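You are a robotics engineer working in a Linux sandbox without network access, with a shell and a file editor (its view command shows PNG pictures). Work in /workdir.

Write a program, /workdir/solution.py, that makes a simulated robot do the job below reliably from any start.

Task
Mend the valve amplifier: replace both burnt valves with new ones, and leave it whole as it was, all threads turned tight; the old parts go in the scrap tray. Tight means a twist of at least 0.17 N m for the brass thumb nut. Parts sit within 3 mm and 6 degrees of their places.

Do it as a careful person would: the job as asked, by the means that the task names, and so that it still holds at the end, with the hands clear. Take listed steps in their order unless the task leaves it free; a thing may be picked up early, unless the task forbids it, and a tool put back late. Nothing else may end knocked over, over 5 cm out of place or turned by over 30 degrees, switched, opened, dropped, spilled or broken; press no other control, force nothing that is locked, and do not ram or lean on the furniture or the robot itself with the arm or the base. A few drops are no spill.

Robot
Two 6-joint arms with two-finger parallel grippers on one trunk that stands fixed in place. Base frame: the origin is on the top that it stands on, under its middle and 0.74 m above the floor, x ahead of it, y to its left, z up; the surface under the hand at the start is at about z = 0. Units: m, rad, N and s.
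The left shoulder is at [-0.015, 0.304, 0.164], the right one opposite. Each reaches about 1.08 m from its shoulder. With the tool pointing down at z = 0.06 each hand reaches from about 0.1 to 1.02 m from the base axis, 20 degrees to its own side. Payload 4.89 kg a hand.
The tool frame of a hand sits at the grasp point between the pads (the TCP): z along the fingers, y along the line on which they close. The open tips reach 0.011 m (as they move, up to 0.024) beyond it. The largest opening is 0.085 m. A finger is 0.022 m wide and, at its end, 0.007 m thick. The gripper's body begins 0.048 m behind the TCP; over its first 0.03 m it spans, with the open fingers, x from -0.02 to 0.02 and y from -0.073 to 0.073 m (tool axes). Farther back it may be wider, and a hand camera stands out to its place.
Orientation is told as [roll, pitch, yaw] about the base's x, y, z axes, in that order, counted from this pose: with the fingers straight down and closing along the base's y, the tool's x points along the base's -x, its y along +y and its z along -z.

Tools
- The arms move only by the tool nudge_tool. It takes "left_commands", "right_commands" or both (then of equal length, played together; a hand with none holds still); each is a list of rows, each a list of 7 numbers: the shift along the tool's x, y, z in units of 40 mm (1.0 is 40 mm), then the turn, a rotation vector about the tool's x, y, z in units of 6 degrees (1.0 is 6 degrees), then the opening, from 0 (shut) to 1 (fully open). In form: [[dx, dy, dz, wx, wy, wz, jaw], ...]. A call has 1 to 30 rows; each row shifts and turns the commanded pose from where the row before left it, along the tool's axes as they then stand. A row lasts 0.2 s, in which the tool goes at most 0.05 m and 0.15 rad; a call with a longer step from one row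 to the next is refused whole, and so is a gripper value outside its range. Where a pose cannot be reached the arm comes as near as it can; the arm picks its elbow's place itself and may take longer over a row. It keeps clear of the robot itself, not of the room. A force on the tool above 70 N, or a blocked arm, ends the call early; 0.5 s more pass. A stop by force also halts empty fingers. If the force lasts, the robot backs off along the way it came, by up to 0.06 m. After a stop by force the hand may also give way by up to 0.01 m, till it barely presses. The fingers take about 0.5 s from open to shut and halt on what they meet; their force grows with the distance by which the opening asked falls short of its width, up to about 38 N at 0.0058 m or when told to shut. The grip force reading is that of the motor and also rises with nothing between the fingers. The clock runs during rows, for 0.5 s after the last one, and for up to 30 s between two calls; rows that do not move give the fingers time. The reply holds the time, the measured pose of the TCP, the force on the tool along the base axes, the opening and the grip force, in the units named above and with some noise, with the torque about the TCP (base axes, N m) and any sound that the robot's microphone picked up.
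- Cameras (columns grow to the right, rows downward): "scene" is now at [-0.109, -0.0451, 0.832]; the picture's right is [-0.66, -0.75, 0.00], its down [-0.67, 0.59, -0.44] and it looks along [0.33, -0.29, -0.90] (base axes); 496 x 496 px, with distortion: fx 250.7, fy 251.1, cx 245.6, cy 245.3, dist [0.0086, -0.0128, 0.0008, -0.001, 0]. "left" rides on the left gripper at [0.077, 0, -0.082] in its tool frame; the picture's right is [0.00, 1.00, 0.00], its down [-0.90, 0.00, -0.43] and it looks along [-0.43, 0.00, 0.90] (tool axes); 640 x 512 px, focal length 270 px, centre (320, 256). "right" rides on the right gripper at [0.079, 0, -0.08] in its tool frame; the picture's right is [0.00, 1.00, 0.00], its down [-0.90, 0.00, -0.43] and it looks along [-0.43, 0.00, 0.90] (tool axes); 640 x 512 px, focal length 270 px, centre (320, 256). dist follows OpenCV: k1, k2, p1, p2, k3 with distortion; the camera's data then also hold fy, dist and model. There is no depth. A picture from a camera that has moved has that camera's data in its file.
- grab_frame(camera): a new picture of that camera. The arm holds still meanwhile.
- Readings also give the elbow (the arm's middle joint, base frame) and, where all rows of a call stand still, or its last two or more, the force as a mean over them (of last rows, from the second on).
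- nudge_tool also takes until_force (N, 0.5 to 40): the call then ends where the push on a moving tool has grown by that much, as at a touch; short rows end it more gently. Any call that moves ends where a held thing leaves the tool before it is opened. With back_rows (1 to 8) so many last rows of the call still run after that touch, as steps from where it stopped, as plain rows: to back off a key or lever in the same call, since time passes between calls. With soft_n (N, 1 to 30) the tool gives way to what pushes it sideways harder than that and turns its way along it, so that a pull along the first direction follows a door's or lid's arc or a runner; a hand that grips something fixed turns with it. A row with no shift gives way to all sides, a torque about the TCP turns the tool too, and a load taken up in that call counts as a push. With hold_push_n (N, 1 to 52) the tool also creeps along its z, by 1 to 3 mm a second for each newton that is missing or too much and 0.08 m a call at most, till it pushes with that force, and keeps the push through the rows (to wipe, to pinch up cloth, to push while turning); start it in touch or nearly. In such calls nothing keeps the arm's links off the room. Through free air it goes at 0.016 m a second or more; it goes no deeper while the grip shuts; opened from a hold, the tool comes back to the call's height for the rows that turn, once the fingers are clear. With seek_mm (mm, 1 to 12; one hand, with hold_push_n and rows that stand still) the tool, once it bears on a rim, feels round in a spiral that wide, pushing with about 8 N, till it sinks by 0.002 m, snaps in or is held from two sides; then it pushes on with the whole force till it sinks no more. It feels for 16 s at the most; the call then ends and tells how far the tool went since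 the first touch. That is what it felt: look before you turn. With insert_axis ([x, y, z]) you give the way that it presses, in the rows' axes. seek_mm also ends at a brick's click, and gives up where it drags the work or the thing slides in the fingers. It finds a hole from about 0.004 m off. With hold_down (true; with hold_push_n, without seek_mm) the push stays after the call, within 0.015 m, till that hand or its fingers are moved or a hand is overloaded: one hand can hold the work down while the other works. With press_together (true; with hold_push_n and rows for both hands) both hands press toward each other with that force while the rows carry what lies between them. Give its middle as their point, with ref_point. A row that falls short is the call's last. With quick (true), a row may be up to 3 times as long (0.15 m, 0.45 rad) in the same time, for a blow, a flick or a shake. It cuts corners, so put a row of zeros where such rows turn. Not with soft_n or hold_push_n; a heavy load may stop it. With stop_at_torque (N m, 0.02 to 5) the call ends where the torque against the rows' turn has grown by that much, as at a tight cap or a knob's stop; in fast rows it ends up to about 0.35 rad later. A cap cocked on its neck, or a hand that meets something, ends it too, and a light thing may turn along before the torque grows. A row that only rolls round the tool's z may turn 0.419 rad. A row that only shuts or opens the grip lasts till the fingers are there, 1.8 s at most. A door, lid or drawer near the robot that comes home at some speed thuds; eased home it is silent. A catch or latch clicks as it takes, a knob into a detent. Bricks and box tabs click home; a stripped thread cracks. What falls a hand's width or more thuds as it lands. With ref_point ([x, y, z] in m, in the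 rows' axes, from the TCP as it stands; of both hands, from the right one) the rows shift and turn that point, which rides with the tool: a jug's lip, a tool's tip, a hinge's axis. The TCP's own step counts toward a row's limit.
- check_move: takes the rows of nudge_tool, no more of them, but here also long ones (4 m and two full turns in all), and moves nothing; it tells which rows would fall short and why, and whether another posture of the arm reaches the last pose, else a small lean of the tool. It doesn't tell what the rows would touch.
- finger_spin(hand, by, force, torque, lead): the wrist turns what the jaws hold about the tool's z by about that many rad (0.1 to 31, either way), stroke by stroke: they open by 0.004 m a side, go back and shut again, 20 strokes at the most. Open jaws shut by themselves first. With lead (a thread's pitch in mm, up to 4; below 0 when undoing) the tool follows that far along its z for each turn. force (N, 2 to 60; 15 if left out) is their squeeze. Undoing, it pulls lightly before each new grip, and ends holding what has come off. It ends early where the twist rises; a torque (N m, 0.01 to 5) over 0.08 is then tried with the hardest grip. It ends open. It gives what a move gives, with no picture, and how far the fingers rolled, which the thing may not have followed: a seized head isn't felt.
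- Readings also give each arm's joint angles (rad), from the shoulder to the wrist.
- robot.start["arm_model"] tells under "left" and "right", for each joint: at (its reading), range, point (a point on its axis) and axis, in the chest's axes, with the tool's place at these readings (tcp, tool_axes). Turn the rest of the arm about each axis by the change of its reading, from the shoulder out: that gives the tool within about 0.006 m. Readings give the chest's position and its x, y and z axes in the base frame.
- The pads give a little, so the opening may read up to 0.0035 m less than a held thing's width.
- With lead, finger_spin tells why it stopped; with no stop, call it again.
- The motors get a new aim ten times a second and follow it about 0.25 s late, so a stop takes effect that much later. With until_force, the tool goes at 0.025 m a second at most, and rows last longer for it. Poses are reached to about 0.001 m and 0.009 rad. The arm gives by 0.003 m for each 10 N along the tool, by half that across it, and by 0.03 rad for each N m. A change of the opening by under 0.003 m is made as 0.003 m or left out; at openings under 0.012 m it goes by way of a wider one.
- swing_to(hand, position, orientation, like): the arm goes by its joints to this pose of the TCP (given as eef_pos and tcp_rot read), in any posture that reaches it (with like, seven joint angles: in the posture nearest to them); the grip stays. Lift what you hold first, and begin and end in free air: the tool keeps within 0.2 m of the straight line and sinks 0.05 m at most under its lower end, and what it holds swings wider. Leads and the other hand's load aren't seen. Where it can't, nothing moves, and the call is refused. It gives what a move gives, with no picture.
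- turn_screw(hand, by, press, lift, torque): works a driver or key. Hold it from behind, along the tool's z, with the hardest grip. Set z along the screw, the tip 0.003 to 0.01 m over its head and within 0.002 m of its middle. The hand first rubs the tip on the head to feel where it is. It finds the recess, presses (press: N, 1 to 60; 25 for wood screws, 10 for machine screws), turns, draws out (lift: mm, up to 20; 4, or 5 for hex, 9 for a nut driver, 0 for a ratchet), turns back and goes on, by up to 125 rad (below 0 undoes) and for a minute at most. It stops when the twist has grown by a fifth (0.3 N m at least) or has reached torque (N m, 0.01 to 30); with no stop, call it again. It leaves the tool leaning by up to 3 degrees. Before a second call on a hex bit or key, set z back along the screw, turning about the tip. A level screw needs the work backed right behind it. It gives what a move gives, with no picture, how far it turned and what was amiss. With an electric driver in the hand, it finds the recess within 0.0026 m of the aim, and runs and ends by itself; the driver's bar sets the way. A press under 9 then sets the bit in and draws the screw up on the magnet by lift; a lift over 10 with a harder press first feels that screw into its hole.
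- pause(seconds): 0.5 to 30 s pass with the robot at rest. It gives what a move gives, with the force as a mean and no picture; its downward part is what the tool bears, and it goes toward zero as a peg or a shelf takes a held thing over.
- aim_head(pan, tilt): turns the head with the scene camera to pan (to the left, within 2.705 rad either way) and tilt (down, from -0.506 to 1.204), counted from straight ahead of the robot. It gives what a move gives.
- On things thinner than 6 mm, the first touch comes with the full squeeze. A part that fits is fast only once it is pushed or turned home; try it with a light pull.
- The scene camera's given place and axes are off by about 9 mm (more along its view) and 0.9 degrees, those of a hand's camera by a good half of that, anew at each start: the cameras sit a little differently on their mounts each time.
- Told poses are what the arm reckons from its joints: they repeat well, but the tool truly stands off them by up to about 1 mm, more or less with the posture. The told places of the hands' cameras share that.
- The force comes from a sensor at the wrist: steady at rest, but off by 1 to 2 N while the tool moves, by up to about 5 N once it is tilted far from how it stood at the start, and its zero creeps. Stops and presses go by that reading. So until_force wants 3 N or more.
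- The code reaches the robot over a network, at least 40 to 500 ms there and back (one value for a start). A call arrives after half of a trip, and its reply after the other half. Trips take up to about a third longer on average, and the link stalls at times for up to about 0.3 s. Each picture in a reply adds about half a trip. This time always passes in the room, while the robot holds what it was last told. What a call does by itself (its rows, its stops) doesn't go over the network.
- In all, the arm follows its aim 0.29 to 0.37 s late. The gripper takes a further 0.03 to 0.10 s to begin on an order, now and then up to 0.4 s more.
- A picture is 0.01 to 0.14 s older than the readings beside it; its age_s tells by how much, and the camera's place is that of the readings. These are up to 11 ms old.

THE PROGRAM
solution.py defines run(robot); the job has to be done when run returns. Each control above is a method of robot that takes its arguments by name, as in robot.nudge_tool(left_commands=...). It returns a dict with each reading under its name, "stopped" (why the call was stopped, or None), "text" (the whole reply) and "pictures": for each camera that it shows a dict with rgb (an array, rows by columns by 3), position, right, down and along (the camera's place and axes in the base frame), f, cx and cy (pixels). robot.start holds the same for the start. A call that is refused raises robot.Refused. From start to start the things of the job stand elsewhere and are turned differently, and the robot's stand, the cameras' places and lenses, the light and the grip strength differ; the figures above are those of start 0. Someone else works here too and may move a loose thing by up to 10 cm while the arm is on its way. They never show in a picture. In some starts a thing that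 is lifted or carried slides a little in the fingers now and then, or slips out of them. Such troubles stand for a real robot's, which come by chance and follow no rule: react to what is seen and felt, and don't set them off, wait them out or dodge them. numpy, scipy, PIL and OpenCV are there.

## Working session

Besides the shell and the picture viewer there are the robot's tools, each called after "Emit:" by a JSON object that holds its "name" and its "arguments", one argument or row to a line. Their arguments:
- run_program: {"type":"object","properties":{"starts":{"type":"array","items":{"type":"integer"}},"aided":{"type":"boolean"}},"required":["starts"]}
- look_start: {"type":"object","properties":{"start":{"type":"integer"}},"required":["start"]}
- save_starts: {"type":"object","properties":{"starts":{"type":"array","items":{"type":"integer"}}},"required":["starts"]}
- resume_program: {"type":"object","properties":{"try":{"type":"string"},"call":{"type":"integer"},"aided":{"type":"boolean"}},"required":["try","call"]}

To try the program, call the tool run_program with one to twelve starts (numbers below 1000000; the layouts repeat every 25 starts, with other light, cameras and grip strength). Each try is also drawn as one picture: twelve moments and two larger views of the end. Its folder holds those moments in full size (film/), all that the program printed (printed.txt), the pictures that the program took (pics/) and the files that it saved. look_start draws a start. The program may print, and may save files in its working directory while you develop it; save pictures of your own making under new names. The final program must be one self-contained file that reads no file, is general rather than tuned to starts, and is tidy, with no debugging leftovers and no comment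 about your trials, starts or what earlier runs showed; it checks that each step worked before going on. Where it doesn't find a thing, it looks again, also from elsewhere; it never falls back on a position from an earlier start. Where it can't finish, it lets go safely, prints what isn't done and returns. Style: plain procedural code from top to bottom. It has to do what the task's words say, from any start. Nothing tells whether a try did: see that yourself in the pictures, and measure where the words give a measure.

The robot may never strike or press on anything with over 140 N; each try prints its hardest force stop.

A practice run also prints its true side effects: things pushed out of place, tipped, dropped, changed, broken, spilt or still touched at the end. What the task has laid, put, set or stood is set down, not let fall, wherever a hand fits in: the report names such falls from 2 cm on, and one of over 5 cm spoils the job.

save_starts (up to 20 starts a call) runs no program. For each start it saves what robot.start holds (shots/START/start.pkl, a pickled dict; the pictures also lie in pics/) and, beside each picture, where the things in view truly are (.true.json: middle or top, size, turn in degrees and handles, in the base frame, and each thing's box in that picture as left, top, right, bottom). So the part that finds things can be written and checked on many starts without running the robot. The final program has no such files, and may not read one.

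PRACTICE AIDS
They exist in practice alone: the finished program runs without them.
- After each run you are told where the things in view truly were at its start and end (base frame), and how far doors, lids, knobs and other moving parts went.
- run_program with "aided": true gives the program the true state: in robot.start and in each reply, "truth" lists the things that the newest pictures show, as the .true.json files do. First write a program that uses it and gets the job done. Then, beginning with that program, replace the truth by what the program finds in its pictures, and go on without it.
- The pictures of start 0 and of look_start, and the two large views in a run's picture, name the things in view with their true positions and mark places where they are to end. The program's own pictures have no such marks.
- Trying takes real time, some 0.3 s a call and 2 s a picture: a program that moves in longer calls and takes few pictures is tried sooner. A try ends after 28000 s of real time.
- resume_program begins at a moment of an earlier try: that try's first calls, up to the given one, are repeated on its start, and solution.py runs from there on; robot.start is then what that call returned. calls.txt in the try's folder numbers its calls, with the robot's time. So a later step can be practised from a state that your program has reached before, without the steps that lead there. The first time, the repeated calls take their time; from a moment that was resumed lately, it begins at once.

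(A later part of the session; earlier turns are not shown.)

View /workdir/tmp/a.png

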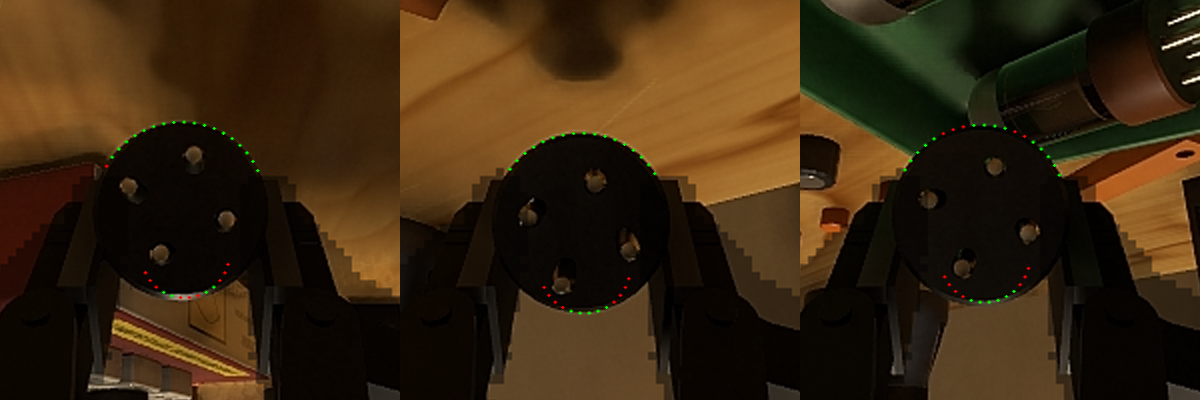

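```bash
cd /workdir && ls src tmp | head -100 && cat src/h_job.py
```

```text
src:
a_head.py
b_arm.py
c_move.py
d_see.py
dev.py
e_things.py
f_find.py
g_hand.py
h_job.py

tmp:
a.png
b.png
bad.pkl
base.py
c.png
cal0.py
cal17.npy
cal_0.pkl
cal_1.pkl
cal_10.pkl
cal_11.pkl
cal_12.pkl
cal_13.pkl
cal_14.pkl
cal_15.pkl
cal_16.pkl
cal_17.pkl
cal_18.pkl
cal_19.pkl
cal_2.pkl
cal_20.pkl
cal_21.pkl
cal_22.pkl
cal_23.pkl
cal_24.pkl
cal_3.pkl
cal_4.pkl
cal_5.pkl
cal_6.pkl
cal_7.pkl
cal_8.pkl
cal_9.pkl
chk.py
e1.py
e2.py
e3.py
e4.py
e5.py
e6.py
e7.py
ed.py
exp.sh
exp_base.py
inj.py
inj2.py
lay.py
lg.sh
lying.pkl
lying_ref.pkl
m1.txt
m2.txt
m_left0.png
m_left1.png
m_left2.png
m_right0.png
m_right1.png
m_right2.png
m_scene0.png
m_scene1.png
m_scene2.png
mock.py
mont.py
o0.txt
o1
o1.txt
o2
o2.txt
p1.py
p10.py
p11.py
p12.py
p13.py
p14.py
p15.py
p16.py
p17.py
p18.py
p19.py
p2.py
p20.py
p21.py
p22.py
p23.py
p24.py
p25.py
p26.py
p27.py
p28.py
# ---------------------------------------------------------------- the steps of the job

def room_in_dragging(place, grip):
    """The room that the arm has in holding the amplifier when that stands at this frame."""
    before = place_of("amplifier")
    put("amplifier", place)
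    room = room_at(place @ grip, 0.08, ("amplifier",))
    put("amplifier", before)
    return room


def transformer_grips(goal):
    """The grips by which the amplifier can be slid to a frame; first those that pull it and need least torque."""
    place = place_of("amplifier")
    step = inverse(place) @ goal
    along, across, _ = apply(step, (0, 0.035, 0)) - (0, 0.035, 0)
    torque = 0.012 * yaw_of(step) + 0.054 * along
    sides = sorted((0.065, -0.065), key=lambda x: abs(torque - x * across) - 0.7 * x * along)
    shares = (0, 0.5, 1 + 0.004 / max(apart(place, goal)[0], 0.02))
    for x, lean, turn in product(sides, (0, 0.2, -0.2, 0.4, -0.4, -0.6), (-np.pi / 2, np.pi / 2)):
        grip = from_above(x, 0.089, 0.098, turn, lean)
        if all(room_in_dragging(between(place, goal, share), grip) > 0.002 for share in shares):
            yield grip


def hover_at_transformer(goal):
    """Bring the open hand over a transformer; returns the grip, or None where it cannot get there."""
    for grip in transformer_grips(goal):
        if travel(backed(place_of("amplifier") @ grip, HOVER), 0.08):
            return grip
    return None


def pull_amplifier(goal):
    """Take the amplifier by a transformer and slide it toward a frame; False where the hand cannot get at it."""
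    grip, _ = approach("amplifier", lambda: hover_at_transformer(goal))
    if grip is None:
        return False
    before = place_of("amplifier")
    if reach_in(before @ grip) and set_jaws(0) > 0.06:
        slide(between(before, goal, 1 + ARM_GIVE / max(apart(before @ grip, goal @ grip)[0], 0.008)) @ grip, 0.004)
        after = measured() @ inverse(grip)
        put("amplifier", flat(*after[:2, 3], 0, yaw_of(after)))
    set_jaws(0.085)
    slide(backed(STATE["tool"], HOVER), 0.012)
    if not locate("amplifier", look()):
        find("amplifier")
    STATE["way home"] = inverse(place_of("amplifier")) @ before @ STATE["way home"]
    note_vacated(before, AMPLIFIER["boxes"])
    return True


def drag_amplifier(goals):
    """Slide the amplifier to the first of these frames that the hand can take it to. Returns whether it was moved."""
    goal = next((goal for goal in some_of(goals) if next(transformer_grips(goal), None) is not None), None)
    pulls = 0
    while goal is not None and pulls < 3 and np.any(np.greater(apart(place_of("amplifier"), goal), (0.005, 0.05))):
        if not pull_amplifier(goal):
            break
        pulls += 1
    return pulls > 0


def amplifier_places(around, xs, ys, turns):
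    """The frames around a given one to which the amplifier can slide over free bench, and the room at each."""
    place = place_of("amplifier")
    rim = rectangle(-0.12, 0.12, -0.055, 0.12, 0.02, LIGHTER, 0.012)[:, :3]
    goals = np.array([flat(x, y) @ rolled(around, turn) for x, y, turn in product(xs, ys, turns)])
    own, start = ("amplifier", *MOUNTED), apply(place, rim)
    ends = rim @ goals[:, :3, :3].transpose(0, 2, 1) + goals[:, None, :3, 3]
    room = np.minimum(room_distance(ends, own), room_distance((start + ends) / 2, own))
    free = np.all(room >= np.minimum(room_distance(start, own), 0.006) - 0.001, axis=1)
    return goals[free], np.minimum(room[free].min(1), 0.014)


def effort(place, goals):
    """How far it is from a frame to each of these, turning included."""
    return np.array([np.dot(apart(place, goal), (1, 0.15)) for goal in goals])


def swept_by(tool, gap):
    """The low balls (x, y, z, radius) of arm and hand at a frame, and of the shoulder on its way there."""
    joints = np.array([joints_for(pose) for pose in (tool, backed(tool, HOVER))])
    turning = [[heading, *joints[1, 1:]] for heading in np.arange(joints[:, 0].min(), 0.8, 0.08)]
    tools, arm, radii, link = arm_balls(np.vstack([joints, *turning]))
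    hand = hand_balls(gap)
    balls = [np.c_[arm[i, link >= 1], radii[link >= 1]] for i in (0, 1)]
    balls += [np.c_[apply(tools[0], hand[:, :3]), hand[:, 3]]]
    balls = np.vstack(balls + [np.c_[centres[link == 1], radii[link == 1]] for centres in arm[2:]])
    return balls[balls[:, 2] - balls[:, 3] < 0.19]


def ways_to(name, amplifier):
    """What the arm sweeps in a few ways of taking a thing; for one not found yet, in looking beside the amplifier."""
    if name not in THINGS:
        return [swept_by(from_above(0.26, min(amplifier[1, 3] - 0.27, -0.55), 0.25), 0.085)]
    grips = islice(some_of(usable_grips(name)), 0, 12, 2)
    return [swept_by(place_of(name) @ grip["tool"], grip["gap"]) for grip in grips]


def nut_room(place):
    """The room that the fingers have for turning the nuts, with the amplifier at this frame."""
    return min(np.linalg.norm((place @ SEATS[nut])[:2, 3] - FOOT) for nut in NUTS) - SPIN_RADIUS


def make_room(names):
    """Slide the amplifier by the least that lets the arm get at its nuts and these things.

    The arm's shoulder swings out low, and may meet the amplifier. Returns whether that was moved.
    """
    place, boxes = place_of("amplifier"), model_of("amplifier")["boxes"]
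    for name in ("amplifier", *MOUNTED):
        del THINGS[name]
    needs = [ways_to(name, place) for name in names]
    put("amplifier", place)
    if not any(needs) and nut_room(place) > -0.002:
        return False
    xs, ys = np.arange(-0.04, 0.1, 0.005), np.arange(-0.08, 0.14, 0.005)
    goals, leeway = amplifier_places(place, xs, ys, (-0.24, -0.12, 0, 0.12, 0.24))
    room = np.minimum(np.array([nut_room(goal) for goal in goals]) + 0.005, 0.015)
    for ways in filter(None, needs):
        ways = [balls[box_distance(balls[:, :3], place, boxes) - balls[:, 3] < 0.12] for balls in ways]
        spans = [box_distance((balls[:, :3] - goals[:, None, :3, 3]) @ goals[:, :3, :3], np.eye(4), boxes) - balls[:, 3]
                 for balls in ways]
        room = np.minimum(room, np.max([span.min(1, initial=1) for span in spans], axis=0))
    return drag_amplifier(goals[np.argsort(0.15 * effort(place, goals) - 0.4 * leeway - room)])


def can_take(name):
    if name not in THINGS:
        return False
    start, place = joints_for(STATE["tool"]), place_of(name)
    return any(room_in_taking(name, grip) > 0.001
               and find_path(start, joints_for(backed(place @ grip["tool"], HOVER)), grip["gap"])
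               for grip in islice(some_of(usable_grips(name)), 0, 8, 3))


def fetch(name, height):
    """Take a part from the bench in a handy way. Where it lies awkwardly, lay it elsewhere first."""
    for _ in range(3):
        take(name, height)
        if STATE["handy"]:
            return
        set_aside(name, height)
    raise Trouble(f"the {name} cannot be taken in a handy way")


def stand_cage_up():
    """Take the tipped cage by its handle, and set it on an edge of its foot so steeply that it rights itself."""
    fetch("tipped cage", 0.13)
    hold("cage", STATE["held"]["grip"] @ CAGE_WHEN_TIPPED)
    STATE["handy"] = False
    on_edge = frame((0, 0.027, 0), (-0.28, 0, 0)) @ frame((0, -0.027, 0))
    set_down("cage", [handy_tools("cage")], on_edge)
    STATE["fallen"] = "cage"
    recover()


def find_tray():
    for side in (1, -1):
        survey(side)
        if "tray" in THINGS:
            return
    raise Trouble("the scrap tray is not to be found")


def clear_way_to_spares():
    """Look for the new valves, and make room for the arm to get at them."""
    find_spares(survey(-1))
    for _ in range(2):
        if (nut_room(place_of("amplifier")) < -0.002 or not all(map(can_take, SPARES))) and make_room(SPARES):
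            find_spares(survey(-1))


def find_missing_spares():
    """With the cage off, the arm gets to where it could not look before."""
    for side in (-1, 1):
        if not all(name in THINGS for name in SPARES):
            find_spares(survey(side))
    if not all(name in THINGS for name in SPARES):
        raise Trouble("a new valve is not to be found")


def keep_room_for(name):
    """Keep a place on the bench free for a big part."""
    for spot in free_spots(name)[:1]:
        THINGS["room for the " + name] = (spot, [kind_of(name)["boxes"][0] * [1, 1, 0] + [[0, 0, 0], [0, 0, 0.012]]])


def spin(**how):
    STATE["reply"] = STATE["robot"].finger_spin(hand="right", **how)
    STATE["tool"], STATE["gap"] = measured(), NUT["width"] + 0.016
    return STATE["reply"]["stopped"] or ""


def unscrew(name):
    """Turn a nut off its stud and lift it."""
    close_in(name)
    for _ in range(6):
        stopped = spin(by=-31.0, lead=-1.0)
        if stopped:
            break
    if "come off" not in stopped:
        set_jaws(STATE["gap"])
        rise(HOVER)
        raise Trouble(f"the {name} did not come off ({stopped})")
    STATE["gap"] = 0
    hold(name, inverse(from_above(0, 0, NUT["grip"])))
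    STATE["handy"] = True
    rise(0.03, 0.006)
    check_hold()


def undo_nut(name):
    if is_seated(name):
        unscrew(name)
    set_aside(name, 0.04)


def turn_over(name):
    """Turn the held nut over on the bench: take it at a slant, stand it on its rim and tip it on."""
    slanted = from_above(0, 0, 0.0065, 0, 0.7) @ frame((-0.004, 0, -0.022))
    tool = set_down(name, [[slanted]]) @ slanted
    if not travel(backed(tool, HOVER)) or not reach_in(tool):
        raise Trouble(f"the hand cannot get at the {name}")
    set_jaws(0)
    hold(name, inverse(slanted))
    STATE["handy"] = False
    rise(0.05, 0.008)
    pushes = [from_above(-0.026, 0, 0.043, turn) for turn in (0, np.pi)]
    spot = set_down(name, [pushes], frame((-0.0065, 0, 0.0125), (0, np.pi / 2, 0)))
    STATE["fallen"] = name
    for tool in spot @ pushes:
        if travel(backed(tool, HOVER), 0) and reach_in(tool):
            slide(shifted(tool, 0.03 * spot[:3, 0]), 0.003, until_force=5)
            break
    rise(HOVER)


def tighten_nut(name):
    """Set a nut on its stud and turn it down till it is tight. One that turns without end is upside down."""
    if is_seated(name):
        close_in(name)
    else:
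        fetch(name, 0.05)
        turns = [rolled(SEATS[name], turn) for turn in np.arange(12) * np.pi / 6]
        seat_on(min(turns, key=lambda seat: wrist_turn(tool_for(place_of("amplifier") @ seat))), 0.04, 0.012, 0.0087)
        STATE["held"], STATE["turned"], MOUNTED[name] = None, 0.0, SEATS[name]
        put(name, place_of("amplifier") @ SEATS[name])
    for _ in range(6):
        stopped = spin(by=31.0, lead=1.0, torque=0.25)
        STATE["turned"] += abs(STATE["reply"].get("fingers rolled", 0))
        if stopped:
            break
        x, y, z = place_of(name)[:3, 3] + UP * 0.001 * max(THREAD_TURNS - STATE["turned"] / (2 * np.pi), 0)
        set_jaws(STATE["gap"])
        settle(from_above(x, y, z + NUT["grip"], yaw_of(STATE["tool"] @ DOWN)))
    set_jaws(STATE["gap"])
    rise(HOVER, 0.012)
    if not stopped:
        unscrew(name)
        turn_over(name)
    if "rose to the torque" not in stopped:
        raise Trouble(f"the {name} did not get tight ({stopped or 'it was upside down'})")
    if STATE["turned"] < 0.7 * 2 * np.pi * THREAD_TURNS:
        unscrew(name)
        raise Trouble(f"the {name} went tight too early")


def refit(name, clear, first):
    """Put the bar or the cage back over the studs."""
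    fetch(name, clear if name in MOUNTED else 0.05)
    seat_on(SEATS[name], clear, first, 0.003)
    mount(name, SEATS[name])


def burnt_valves():
    """The two valves in the amplifier that have white tops."""
    names = [f"valve {i}" for i in range(len(SOCKETS))]
    for view in views_of(apply(place_of("amplifier"), (0, 0, 0.14)), 0.12):
        tops = [apply(place_of(name), circle(0, 0, 0.079, 0.006, LIGHTER, 16)[:, :3]) for name in names]
        if locate("amplifier", view) and in_sight(view, np.array(tops), []).all():
            light = [np.percentile(sample(view["rgb"], project(view, top))[:, 2], 25) for top in tops]
            order = np.argsort(light)
            if light[order[1]] > 1.6 * light[order[0]]:
                return [names[i] for i in sorted(order[1:])]
    raise Trouble("the burnt valves cannot be told from the good one")


def scrap_places():
    """Frames in the tray for a valve, lying or nearly so, best first: to one side, and away from the other one."""
    places = []
    taken = [apply(other, np.linspace(0.01 * UP, 0.07 * UP, 5)) for other in STATE["scrapped"].values()]
    taken = np.vstack(taken or [np.zeros(3)])
    for x, y, yaw in product(np.linspace(-0.024, 0.024, 5), np.linspace(-0.04, 0.04, 7), np.arange(24) * np.pi / 12):
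        spot = flat(x, y, TRAY_FLOOR, yaw)
        spare = np.min([0.051, 0.071] - np.abs(apply(spot, corners(box(-0.041, 0.041, -0.012, 0.012, 0, 0)))[:, :2]))
        axis = apply(spot, np.linspace((-0.03, 0, 0), (0.03, 0, 0), 5))
        away = np.linalg.norm(axis[:, None, :2] - taken[:, :2], axis=2).min()
        for tilt in (0,) if is_crosswise() else (0.35, 0.55, 0.75):
            pose = spot @ frame((-0.027, 0, 0), (0, -tilt, 0)) @ frame((0.027, 0, 0)) @ VALVE["rest"]
            if spare > 0.002:
                places.append((min(spare, 0.006) + min(away, 0.04) - 0.015 * tilt, pose))
    return [pose for _, pose in sorted(places, key=lambda item: -item[0])]


def bring_to_tray():
    """Carry the held valve over a free place in the tray; returns that place in the tray's frame."""
    places = (pose for pose in scrap_places() if room_at(tool_for(place_of("tray") @ pose), 0.045) > 0.003)
    for pose in islice(places, 12):
        if carry(shifted(place_of("tray") @ pose, 0.05 * UP)):
            return pose
    raise Trouble("the hand cannot get at the tray")


def scrap(name):
    """Pull a burnt valve and lay it in the tray."""
    if holding() or not is_in_tray(place_of(name)):
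        take(name, 0.125 if name in MOUNTED else 0.06)
        if not is_crosswise():
            hold(name, inverse(from_above(0, 0, VALVE["grip"])))
        pose, _ = approach("tray", bring_to_tray)
        place = place_of("tray") @ pose
        slide(tool_for(shifted(place, 0.045 * UP)))
        if lower(place, 0.004) > 0.035:
            rise(HOVER)
            raise Trouble("the valve does not go down into the tray")
        release(place)
        if not locate("tray", look()):
            find("tray")
        if not is_in_tray(place):
            STATE["fallen"] = name
            raise Trouble("the tray was not under the valve any more")
    STATE["scrapped"][name] = inverse(place_of("tray")) @ THINGS.pop(name)[0]


def place_left_arm(joints, gap):
    """Swing the left arm to a posture, with the right hand up over its own side of the bench, out of the way."""
    if np.abs(np.delete(STATE["reply"]["left_joint angles"], 2) - joints).max() < 0.03:
        return
    if "amplifier" in THINGS and not any(travel(from_above(x, y, 0.36)) for x, y in STANDS):
        raise Trouble("the right hand cannot make way")
    swing_left(joints, gap)


def fold_left_arm():
    """Stand the left arm upright over its own foot, where it is out of the way."""
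    place_left_arm([0.6, 0.0, 0.45, 0.45, np.pi / 2, STATE["reply"]["left_joint angles"][6]], 0.085)


def bring_left_arm():
    mirror = np.diag([1, -1, 1, 1])
    place_left_arm(joints_for(mirror @ backed(rolled(MEETING, np.pi / 2), 0.08) @ mirror), 0.05)
    check_hold()


def hand_over(name):
    """Give the valve to the left hand, which takes it by its base."""
    meeting, turns = (rolled(MEETING, np.pi / 2), (-2.2, -2.5, -1.9)) if is_crosswise() else (MEETING, (0, 0.3, -0.3))
    if not is_crosswise():
        hold(name, inverse(from_above(0, 0, VALVE["grip"])))
    slide_left(backed(meeting, 0.08), 0.05)
    place = next(filter(carry, [rolled(meeting @ IN_LEFT_HAND, turn) for turn in turns]), None)
    if place is None:
        raise Trouble("the hands cannot meet")
    measure_held(look())
    settle(tool_for(place))
    check_hold()
    slide_left(meeting, 0.05)
    play_left([meeting] * 2, 0)
    if abs(STATE["reply"]["left_finger_gap"] - 0.031) > 0.004:
        play_left([meeting] * 2, 0.05)
        slide_left(backed(meeting, 0.08), 0.05)
        raise Trouble("the left hand did not close on the valve")
    STATE["left holds"] = name
    release(measured("left") @ IN_LEFT_HAND)
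    slide(backed(STATE["tool"], 0.05))


def see_pins(name):
    """Have the left hand show the valve's pins; returns the valve's frame in that hand's."""
    slide_left(rolled(MEETING, 2.9), 0)
    put(name, measured("left") @ IN_LEFT_HAND)
    for back in (0.018, 0.035):
        if travel(rolled(place_of(name), np.pi) @ frame((-0.077, 0, -back))):
            place = measure_pins(place_of(name), look())
            if place is not None:
                return inverse(measured("left")) @ rolled(place, np.pi)
    raise Trouble("the valve's pins are not to be seen")


def take_back(name):
    """Have the left hand turn the valve upright, and take it by its top, knowing how its pins stand."""
    in_left = see_pins(name)
    slide_left(MEETING, 0)
    put(name, measured("left") @ in_left)
    askew = wrapped(yaw_of(place_of(name)) - yaw_of(MEETING @ IN_LEFT_HAND))
    grip = from_above(0, 0, VALVE["grip"], -np.copysign(FLATS, askew))
    if not travel(backed(place_of(name) @ grip, 0.045), 0.045):
        raise Trouble("the hands cannot meet")
    measure(name, look(), place_of(name), freedom=(0.003, 0.003, 0.002, 0, 0, 0))
    if not reach_in(place_of(name) @ grip) or abs(set_jaws(0) - VALVE["width"]) > 0.004:
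        set_jaws(0.045)
        rise(HOVER)
        raise Trouble("the jaws did not close on the valve's top")
    hold(name, inverse(grip))
    STATE["left holds"], STATE["pins known"] = None, True
    play_left([MEETING] * 2, 0.05)
    slide_left(backed(MEETING, 0.08), 0.05)
    check_hold()


def push_home(seat):
    """Push the held valve into a socket, trying it a little turned and shifted, till it snaps in."""
    for x, turn in product((0, 0.0015, -0.0015), (0, 0.06, -0.06, 0.12, -0.12, 0.19, -0.19)):
        line_up(shifted(seat, (0, 0.033, 0)), 0.09)
        place = place_of("amplifier") @ seat @ flat(x, 0, 0, turn)
        slide(tool_for(shifted(place, UP * 0.09)))
        settle(tool_for(shifted(place, UP * 0.022)))
        check_hold()
        rise(-0.03, 0.0011, until_force=26)
        check_hold()
        if "snap" in (STATE["reply"].get("heard") or ""):
            return
        rise(0.075, 0.008)
    STATE["pins known"] = False
    raise Trouble("the valve does not snap into its socket")


def plug_in(name, socket):
    """Put a new valve into an empty socket."""
    if STATE["left holds"] is None and not (holding() and STATE["pins known"]):
        if holding() is None:
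            fold_left_arm()
        fetch(name, 0.125 if name in MOUNTED else 0.06)
        bring_left_arm()
        hand_over(name)
    if STATE["left holds"]:
        take_back(name)
    seat = min((rolled(SEATS[socket], turn) for turn in (0, np.pi)),
               key=lambda seat: wrist_turn(tool_for(place_of("amplifier") @ seat)))
    push_home(seat)
    mount(name, seat)


def note_fall(name, hand):
    x, y, z = measured(hand)[:3, 3]
    put(name, flat(x, y, np.clip(z - 0.1, 0, DECK)) @ kind_of(name)["rest"])
    STATE["fallen"] = name


def recover():
    """After a mishap: get the hand into free air, and find what has slipped out of a hand."""
    STATE["tool"] = measured()
    if holding() and has_slipped():
        note_fall(holding(), "right")
        STATE["held"] = None
    if STATE["left holds"] and STATE["reply"]["left_finger_gap"] < 0.02:
        note_fall(STATE["left holds"], "left")
        STATE["left holds"] = None
    if STATE["tool"][2, 3] < 0.25:
        rise(0.05, 0.012)
    if STATE["fallen"]:
        find_fallen(STATE["fallen"])
        STATE["fallen"] = None


def attempt(step, *what):
    """Do a step, and after a mishap go on with it from where things are."""
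    for count, margin in enumerate(MARGINS):
        STATE["margin"] = margin
        try:
            if count:
                recover()
            return step(*what)
        except (Trouble, STATE["robot"].Refused) as trouble:
            print(f"{step.__name__}: {trouble}")
    raise Trouble(f"{step.__name__} failed again and again")


def let_go():
    """Set down what the hands hold, on a free place or else on whatever is under it."""
    try:
        if STATE["left holds"]:
            take_back(STATE["left holds"])
        if holding() and is_valve(holding()):
            scrap(holding())
        elif holding():
            set_aside(holding(), 0.05)
    except (Trouble, STATE["robot"].Refused):
        if holding():
            rise(0.03 - STATE["tool"][2, 3], 0.004, until_force=5)
            release(measured() @ STATE["held"]["grip"])


def get_ready():
    for hand in ("left", "right"):
        attempt(take_working_posture, hand)
    attempt(fold_left_arm)
    attempt(find_amplifier)
    attempt(find_tray)
    attempt(clear_way_to_spares)
    for name in ("cage", "bar"):
        keep_room_for(name)


def open_amplifier():
    for nut in NUTS:
        attempt(undo_nut, nut)
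    attempt(set_aside, "cage", 0.13)
    attempt(set_aside, "bar", 0.05)


def swap_valves():
    attempt(find_missing_spares)
    burnt = attempt(burnt_valves)
    for valve in burnt:
        attempt(scrap, valve)
    for spare, socket in zip(SPARES, burnt):
        attempt(plug_in, spare, socket)
    attempt(fold_left_arm)


def close_amplifier():
    attempt(refit, "bar", 0.06, 0.029)
    attempt(refit, "cage", 0.13, 0.0165)
    for nut in NUTS:
        attempt(tighten_nut, nut)


def slide_amplifier_back():
    steps = np.arange(-0.035, 0.036, 0.005)
    for _ in range(2):
        home = place_of("amplifier") @ STATE["way home"]
        if np.any(np.greater(apart(place_of("amplifier"), home), (0.035, 0.35))):
            goals, leeway = amplifier_places(home, steps, steps, (-0.1, 0, 0.1))
            attempt(drag_amplifier, goals[np.argsort(effort(home, goals) - leeway)][::4])
    if np.any(np.greater(apart(np.eye(4), STATE["way home"]), (0.045, 0.5))):
        raise Trouble("the amplifier does not go back to its place")


def draw_hand_back():
    rise(0.05)
    for tool in sorted([from_above(0.3, y, 0.4) for y in (-0.3, -0.2, -0.1)], key=lambda tool: -room_at(tool, 0.085)):
        if travel(tool):
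            return


def run(robot):
    STATE.update({"robot": robot, "reply": robot.start, "gap": 0.085, "fix": np.eye(4),
                  "held": None, "left holds": None, "fallen": None, "turned": 0.0, "way home": np.eye(4),
                  "clutter": np.ones(GRID.shape[:2], np.float32), "vacated": False, "blocked": [], "scrapped": {},
                  "margin": MARGINS[0]})
    STATE.update({"tool": measured(), "first view": view_of(robot.start["pictures"]["right"], True)})
    THINGS.update(trunk=TRUNK, neck=NECK)
    put_leaflet(FAR_LIMIT)
    to_do = [get_ready, open_amplifier, swap_valves, close_amplifier, slide_amplifier_back, draw_hand_back]
    try:
        while to_do:
            to_do[0]()
            to_do.pop(0)
        print("The amplifier is mended.")
    except (Trouble, robot.Refused) as trouble:
        print(f"Stopped: {trouble}. Not done:", ", ".join(part.__name__.replace("_", " ") for part in to_do))
        let_go()
```

```bash
cd /workdir && cat src/g_hand.py
```

```text
# ---------------------------------------------------------------- handling

def has_slipped():
    return reading("finger_gap") < kind_of(holding())["width"] - 0.006


def check_hold():
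    if has_slipped():
        raise Trouble(f"the {holding()} has slipped out of the fingers")


def wrist_turn(tool):
    joints = joints_for(tool)
    return np.pi if joints is None else abs(joints[5])


def lying_grip(along, lean, side, turn, offset=0.0, skew=0.0):
    """A grip across a lying valve. A skew one turns the valve as the jaws close."""
    depth = (0.0123 - 0.011 * abs(np.sin(lean)) - 0.027 * abs(side)) / np.cos(lean)
    point = inverse(VALVE["rest"]) @ frame((along - 0.041, 0, 0.0148))
    hand = backed(frame(turn=(0, lean, 0)) @ from_above(0, 0, 0, turn), 0.0236 - depth)
    width = 0.032 if along < 0.045 else 0.0285
    return {"tool": point @ flat(0, offset, 0, skew) @ frame(turn=(side, 0, 0)) @ hand, "held": inverse(point @ hand),
            "gap": (width + 0.022 * abs(np.sin(skew))) / np.cos(skew) + 0.011,
            "skew": skew, "handy": along > 0.05 and lean > -0.1 and not skew}


def standing_grip(name, turn, lean=0.0, along=0.0):
    """A grip from above. It is a handy one if it is upright and in the middle, and has room at the thing's seat."""
    kind = kind_of(name)
    tool = backed(from_above(along, 0, kind["grip"] - 0.0235 + 0.009 * abs(lean), turn, lean), 0.0235)
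    handy = not lean and not along
    if handy and name in LONG_PARTS:
        handy = room_at(place_of("amplifier") @ SEATS[name] @ tool, 0.045, [name, *MOUNTED]) > -0.001
    return {"tool": tool, "held": inverse(tool), "gap": kind["width"] + 0.016, "skew": 0, "handy": handy}


def handy_valve_grips(offsets=(0,), places=(0.058,)):
    return [lying_grip(along, lean, side, turn, offset) for offset, side, along, lean, turn in
            product(offsets, (0, 0.22, -0.22), places, (0.15, 0, 0.35, 0.55), (0, np.pi))]


def odd_valve_grips(skews):
    return [lying_grip(along, lean, side, turn, 0, skew) for skew, side, along, lean, turn in
            product(skews, (0, 0.22, -0.22), (0.042, 0.058, 0.022), (0, -0.3, 0.3, -0.55, 0.55, -0.8, 0.8), (0, np.pi))]


def lying_grips():
    return handy_valve_grips((0, 0.0035, -0.0035), (0.058, 0.052, 0.064)) + odd_valve_grips((0, 0.4, -0.4, 0.7, -0.7))


def standing_grips(name):
    kind, seated = kind_of(name), is_seated(name)
    turns = np.arange(6) * np.pi / 6 if kind is NUT or is_valve(name) else [0]
    turns = (-FLATS, FLATS) if is_valve(name) and seated else turns
    tools = {turn + half: place_of(name) @ standing_grip(name, turn + half)["tool"]
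             for turn in turns for half in (0, np.pi)}
    cost = {turn: wrist_turn(tool) - 500 * min(room_at(tool, 0.045, (name,)), 0.008) for turn, tool in tools.items()}
    turns = sorted(cost, key=cost.get)
    leans = (0,) if seated or is_valve(name) else (0, 0.3, -0.3, 0.55, -0.55, 0.75, -0.75)
    places = (0, 0.03, -0.03, 0.06, -0.06) if kind is BAR and not seated else (0,)
    grips = [standing_grip(name, turn, lean, along) for lean, along, turn in product(leans, places, turns)]
    return sorted(grips, key=lambda grip: not grip["handy"])


def tipped_grips():
    """Grips on the ends of the tipped cage's handle. A handy one is at a slant that lets the hand stand it up."""
    grips = []
    for lean, turn in product((0.7, 0.55, 0.4, 0.15, 0), (np.pi / 2, -np.pi / 2)):
        tips = frame((0, 0.064 if lean else 0.066, 0.02), (-lean, 0, 0)) @ from_above(0, 0, 0, turn)
        tool = backed(tips, tip_reach(0.05))
        grips.append({"tool": tool, "held": inverse(tool), "gap": 0.068, "skew": 0, "handy": lean > 0.3})
    return grips


def grips_for(name):
    """The ways to take a thing, in the order of liking, each with the tool's frame in the thing's."""
    if name == "tipped cage":
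        return tipped_grips()
    upright = place_of(name)[2, 2]
    return (lying_grips() if is_valve(name) and upright < 0.9 else []) + (standing_grips(name) if upright > 0.5 else [])


def handy_tools(name):
    """The tool's frames for taking the held part up again in a handy way; failing that, the one that it has now."""
    if is_valve(name):
        grips = handy_valve_grips()
    else:
        grips = tipped_grips() if name == "tipped cage" else [standing_grip(name, turn) for turn in (0, np.pi)]
    return [grip["tool"] for grip in grips if grip["handy"]] or [inverse(STATE["held"]["grip"])]


def was_blocked(tool):
    """Whether something has twice been in the way of the fingers at about this frame."""
    return sum(apart(tool, other)[0] < 0.018 and abs(tool[:3, 1] @ other[:3, 1]) > 0.95
               for other in STATE["blocked"]) > 1


def room_in_taking(name, grip):
    """The least room in coming to a thing and closing on it: the hand's, and the thing's if a skew grip turns it."""
    tool = place_of(name) @ grip["tool"]
    room = room_at(tool, grip["gap"], (name,))
    if grip["skew"] and room > -0.002:
        room = min(room, room_at(tool, (grip["gap"] + 0.03) / 2, (name,)), room_at(tool, 0.033, (name,)),
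                   gap_between(name, tool @ grip["held"], model_of(name)["others"]) + 0.008)
    return room


def usable_grips(name):
    """The grips that leave the hand room, then those that are tight."""
    tight = []
    for grip in grips_for(name):
        room = -1 if was_blocked(place_of(name) @ grip["tool"]) else room_in_taking(name, grip)
        if room > (0.003 if place_of(name)[2, 2] < 0.5 else 0.001):
            yield grip
        elif room > -0.002:
            tight.append((room, grip))
    yield from (grip for _, grip in sorted(tight, key=lambda item: -item[0]))


def some_of(options):
    """The first few options, then ever fewer of the later ones."""
    return (option for i, option in enumerate(islice(options, 130)) if i < 4 or i & (i - 1) == 0 or i % 24 == 12)


def hover_at(name):
    """Bring the open hand near a thing; returns the grip that it is set for."""
    for grip in some_of(usable_grips(name)):
        if travel(backed(place_of(name) @ grip["tool"], HOVER), grip["gap"]):
            return grip
    raise Trouble(f"the hand cannot get at the {name}")


def close_in(name):
    """Put the open fingers round a thing, after a last look at where it is now. Returns the grip."""
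    for _ in range(5):
        grip, view = approach("amplifier" if name in MOUNTED else name, lambda: hover_at(name))
        if "holder" in THINGS and box_distance(middle_of(name), *THINGS["holder"]) < 0.1:
            locate("holder", view)
        goal = place_of(name) @ grip["tool"]
        if room_in_taking(name, grip) > -0.002:
            if reach_in(goal):
                short = apply(inverse(measured()), goal[:3, 3])[2]
                return {**grip, "held": shifted(grip["held"], (0, 0, short))}
            slide(backed(goal, HOVER))
            STATE["blocked"].append(goal)
    STATE["blocked"] = STATE["blocked"][-1:]
    raise Trouble(f"the fingers did not get round the {name}")


def ways_to_free(name):
    """Short shifts of the fingers on a lying thing that bring it to where the jaws get round it; the best first.

    A valve rolls sideways, half as far as the fingers go.
    """
    place, rest, others = place_of(name), kind_of(name)["rest"], model_of(name)["others"]
    ground, least = place @ inverse(rest), min(gap_between(name, place, others), 0) - 0.002
    steps = np.arange(-0.06, 0.061, 0.015)
    grips = odd_valve_grips((0,))[::3] if is_valve(name) else tipped_grips()
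    sideways, gear = (steps[::2] / 4, 2) if is_valve(name) else (steps, 1)
    ways = []
    for along, across in product(steps, sideways):
        way = [ground @ flat(along * share, across * share) @ rest for share in (0.33, 0.67, 1)]
        under = apply(way[-1], 0.04 * UP) - 0.025 * UP
        borne = name not in MOUNTED or box_distance(under, *THINGS["amplifier"]) < -0.006
        if borne and np.hypot(along, across) > 0.001 and all(gap_between(name, step, others) > least for step in way):
            room = max(room_at(way[-1] @ grip["tool"], grip["gap"], (name,)) for grip in grips)
            ways.append((min(room, 0.008) - 0.04 * abs(along) - 0.05 * gear * abs(across), room, along, across))
    return [ground[:3, :3] @ (along, gear * across, 0)
            for _, room, along, across in sorted(ways, reverse=True) if room > 0.001]


def draw_free(name):
    """Press the finger tips on a lying valve or cage that the jaws cannot get round, and draw it into the open."""
    ground = place_of(name) @ inverse(kind_of(name)["rest"])
    top, gap, press = (0.027, 0.012, 0.0) if is_valve(name) else (0.054, 0.06, 0.003)
    ways = product(ways_to_free(name)[:4], (0, 0.4, -0.4), (0, 0.25, -0.25), (0.004, 0.016, -0.018), range(4))
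    for shift, lean, side, along, turn in ways:
        tips = ground @ frame((along, 0, top), (side, lean, 0)) @ from_above(0, 0, 0, turn * np.pi / 2)
        tool = backed(tips, tip_reach(gap))
        if all(room_at(shifted(tool, share * shift), gap, (name,)) > 0.001 for share in (0, 0.5, 1)):
            if travel(backed(tool, HOVER), gap):
                slide(backed(tool, 0.012))
                slide(backed(tool, -0.008), 0.001, until_force=3)
                rise(-press)
                lag = 4 * press * shift / np.linalg.norm(shift)
                slide(shifted(STATE["tool"], shift + lag), 0.003, until_force=12 if is_valve(name) else 22)
                slide(backed(STATE["tool"], HOVER))
                return find_fallen(name)


def take(name, height):
    """Grip a thing and lift it by this height, unless the hand has it already."""
    if name == "cage" and "tipped cage" in (*THINGS, holding()):
        stand_cage_up()
    if holding() == name:
        return
    if name not in MOUNTED and not can_take(name):
        make_room([name])
    try:
        grip = close_in(name)
    except Trouble:
        if name == "tipped cage" or is_valve(name) and place_of(name)[2, 2] < 0.3:
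            draw_free(name)
        raise
    width = set_jaws(0)
    if abs(width - kind_of(name)["width"] - 0.001) > 0.0055:
        set_jaws(grip["gap"])
        slide(backed(STATE["tool"], HOVER))
        STATE["fallen"] = None if is_seated(name) else name
        raise Trouble(f"the jaws did not close on the {name}")
    if is_valve(name) and grip["handy"] and abs(grip["held"][2, 2]) < 0.95 and width > VALVE["width"] + 0.0012:
        grip = {"held": grip["held"] @ END_FOR_END, "handy": False}      # too wide for the glass: this is the base
    if name not in MOUNTED:
        note_vacated(*THINGS[name])
    hold(name, grip["held"])
    STATE["handy"], STATE["pins known"], STATE["blocked"] = grip["handy"], False, []
    rise(0.02, 0.003)
    check_hold()
    rise(height - 0.02, 0.012)
    check_hold()
    if name in LONG_PARTS:
        measure_long_part(look())


def tool_for(place):
    """The tool frame that brings the held thing to this frame."""
    return place @ inverse(STATE["held"]["grip"])


def carry(place):
    """Take the held thing to a frame through free air; False where there is no way."""
    done = travel(tool_for(place))
    check_hold()
    return done


def height_over(place):
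    return measured()[2, 3] - tool_for(place)[2, 3]


def lower(place, first=0.0):
    """Bring the held thing straight down on a frame, slowly from the height of its first touch on.

    Returns how far above that frame it has come to rest.
    """
    if height_over(place) < first + 0.008 or not rise(first + 0.006 - height_over(place), 0.005, until_force=6):
        rise(-0.012 - height_over(place), 0.001, until_force=4)
    check_hold()
    return height_over(place)


def release(place):
    """Let go of the held thing, which stays at this frame, and draw the hand back."""
    name, STATE["held"] = holding(), None
    put(name, place)
    set_jaws(reading("finger_gap") + 0.017)
    slide(backed(STATE["tool"], HOVER), 0.012)


def free_spots(name):
    """Frames on the bare bench where a part is out of the way of the work, best first."""
    kind = kind_of(name)
    extent = apply(kind["rest"], np.vstack([corners(bounds) for bounds in kind["boxes"]]))
    low, high = extent.min(0), extent.max(0)
    tall = high[2] > 0.05
    room, slack = STATE["unsure"].copy(), np.full(GRID.shape[:2], 0.1)
    for other, (place, boxes) in THINGS.items():
        away = box_distance(GRID + 0.01 * UP, place, boxes)
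        room = np.minimum(room, away)
        if other in SPARES or other == "tray" and tall:
            slack = np.minimum(slack, away)
    if tall:
        room = np.minimum(room, np.linalg.norm(GRID[..., :2] - FOOT, axis=2) - SHOULDER_SWEEP + 0.01)
    x, y = place_of("amplifier")[:2, 3]
    yaws = np.arange(24) * np.pi / 12
    spots = np.array(list(product(np.arange(0.06, 0.46, 0.01), y + np.arange(-0.4, 0.45, 0.01), yaws)))
    outline = [a + 1j * b for a in np.linspace(low[0], high[0], 12) for b in (low[1], 0, high[1])] + [0.02j, -0.02j]
    points = spots[:, :1] + 1j * spots[:, 1:2] + np.exp(1j * spots[:, 2:]) * outline
    cells = (np.dstack([points.real, points.imag]) - GRID[0, 0, :2]) / 0.004
    room, slack = [sample(np.float32(field), cells).min(1) for field in (room, slack)]
    worth = 2 * np.minimum(room, 0.03) + slack - 0.08 * np.hypot(spots[:, 0] - x, spots[:, 1] - y)
    order = [i for i in np.argsort(-worth) if room[i] > 0.006]
    return [flat(*spots[i, :2], 0, spots[i, 2]) @ kind["rest"] for i in order[::len(order) // 3000 + 1]]


def set_down(name, needs, pose=np.eye(4)):
    """Set the held part on a free spot of the bench, in this pose; returns the spot.

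    needs are lists of frames for the tool there; the hand has to have room at one frame out of each.
    """
    spots = (spot for spot in free_spots(name) if room_at(tool_for(spot @ pose), 0.045, load=load_balls()) > 0.005
             and all(any(room_at(spot @ tool, 0.045) > 0.007 for tool in tools) for tools in needs))
    spot = next((spot for spot in some_of(spots) if carry(shifted(spot @ pose, 0.04 * UP))), None)
    if spot is None:
        raise Trouble(f"there is no room to set the {name} down")
    measure_held(look())
    if not -0.01 < lower(spot @ pose) < 0.008:
        THINGS[f"something {len(THINGS)}"] = (spot, kind_of(name)["boxes"])
        rise(HOVER)
        raise Trouble(f"the bench is not bare where the {name} was to go")
    release(spot @ pose)
    return spot


def set_aside(name, height):
    """Take a part and set it down on the bench, where the hand can take it up again in a handy way."""
    take(name, height)
    THINGS.pop("room for the " + name.split()[-1], None)
    set_down(name, [handy_tools(name)])


def bring_over(seat, height):
    if not carry(shifted(place_of("amplifier") @ seat, UP * height)):
        raise Trouble(f"the {holding()} cannot be brought to the amplifier")


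def line_up(seat, height):
    """Bring the held thing to this height over a frame on the amplifier, and look at both."""
    measure_held(approach("amplifier", lambda: bring_over(seat, height))[1])
    check_hold()


def seat_on(seat, clear, first, deep):
    """Lower the held thing over its studs, from the height clear on, till it is less than deep above its seat.

    first is the height at which it meets the studs. Where it catches there, the hand feels for the way;
    if that does not help, the thing has to be taken anew.
    """
    line_up(seat, clear)
    settle(tool_for(shifted(place_of("amplifier") @ seat, UP * clear)))
    for turn in (0, 0, 0.012, -0.012, 0.024, -0.024, 0):
        rise(first + 0.007 - height_over(place_of("amplifier") @ seat), 0.005, until_force=8)
        view = look()
        check_hold()
        measure("amplifier", view, place_of("amplifier"))
        measure_held(view)
        place = place_of("amplifier") @ rolled(seat, turn)
        settle(tool_for(shifted(place, UP * (first + 0.006))))
        if lower(place, first) < deep:
            return
        felt = play([STATE["tool"]] * 2, hold_push_n=8, seek_mm=4)
        check_hold()
        if "sank" in (felt or "") and height_over(place) < deep + 0.002:
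            return
        rise(0.003)
    rise(clear - first, 0.008)
    STATE["handy"] = False
    raise Trouble(f"the {holding()} does not go into its place")


def mount(name, seat):
    release(place_of("amplifier") @ seat)
    MOUNTED[name] = seat
```

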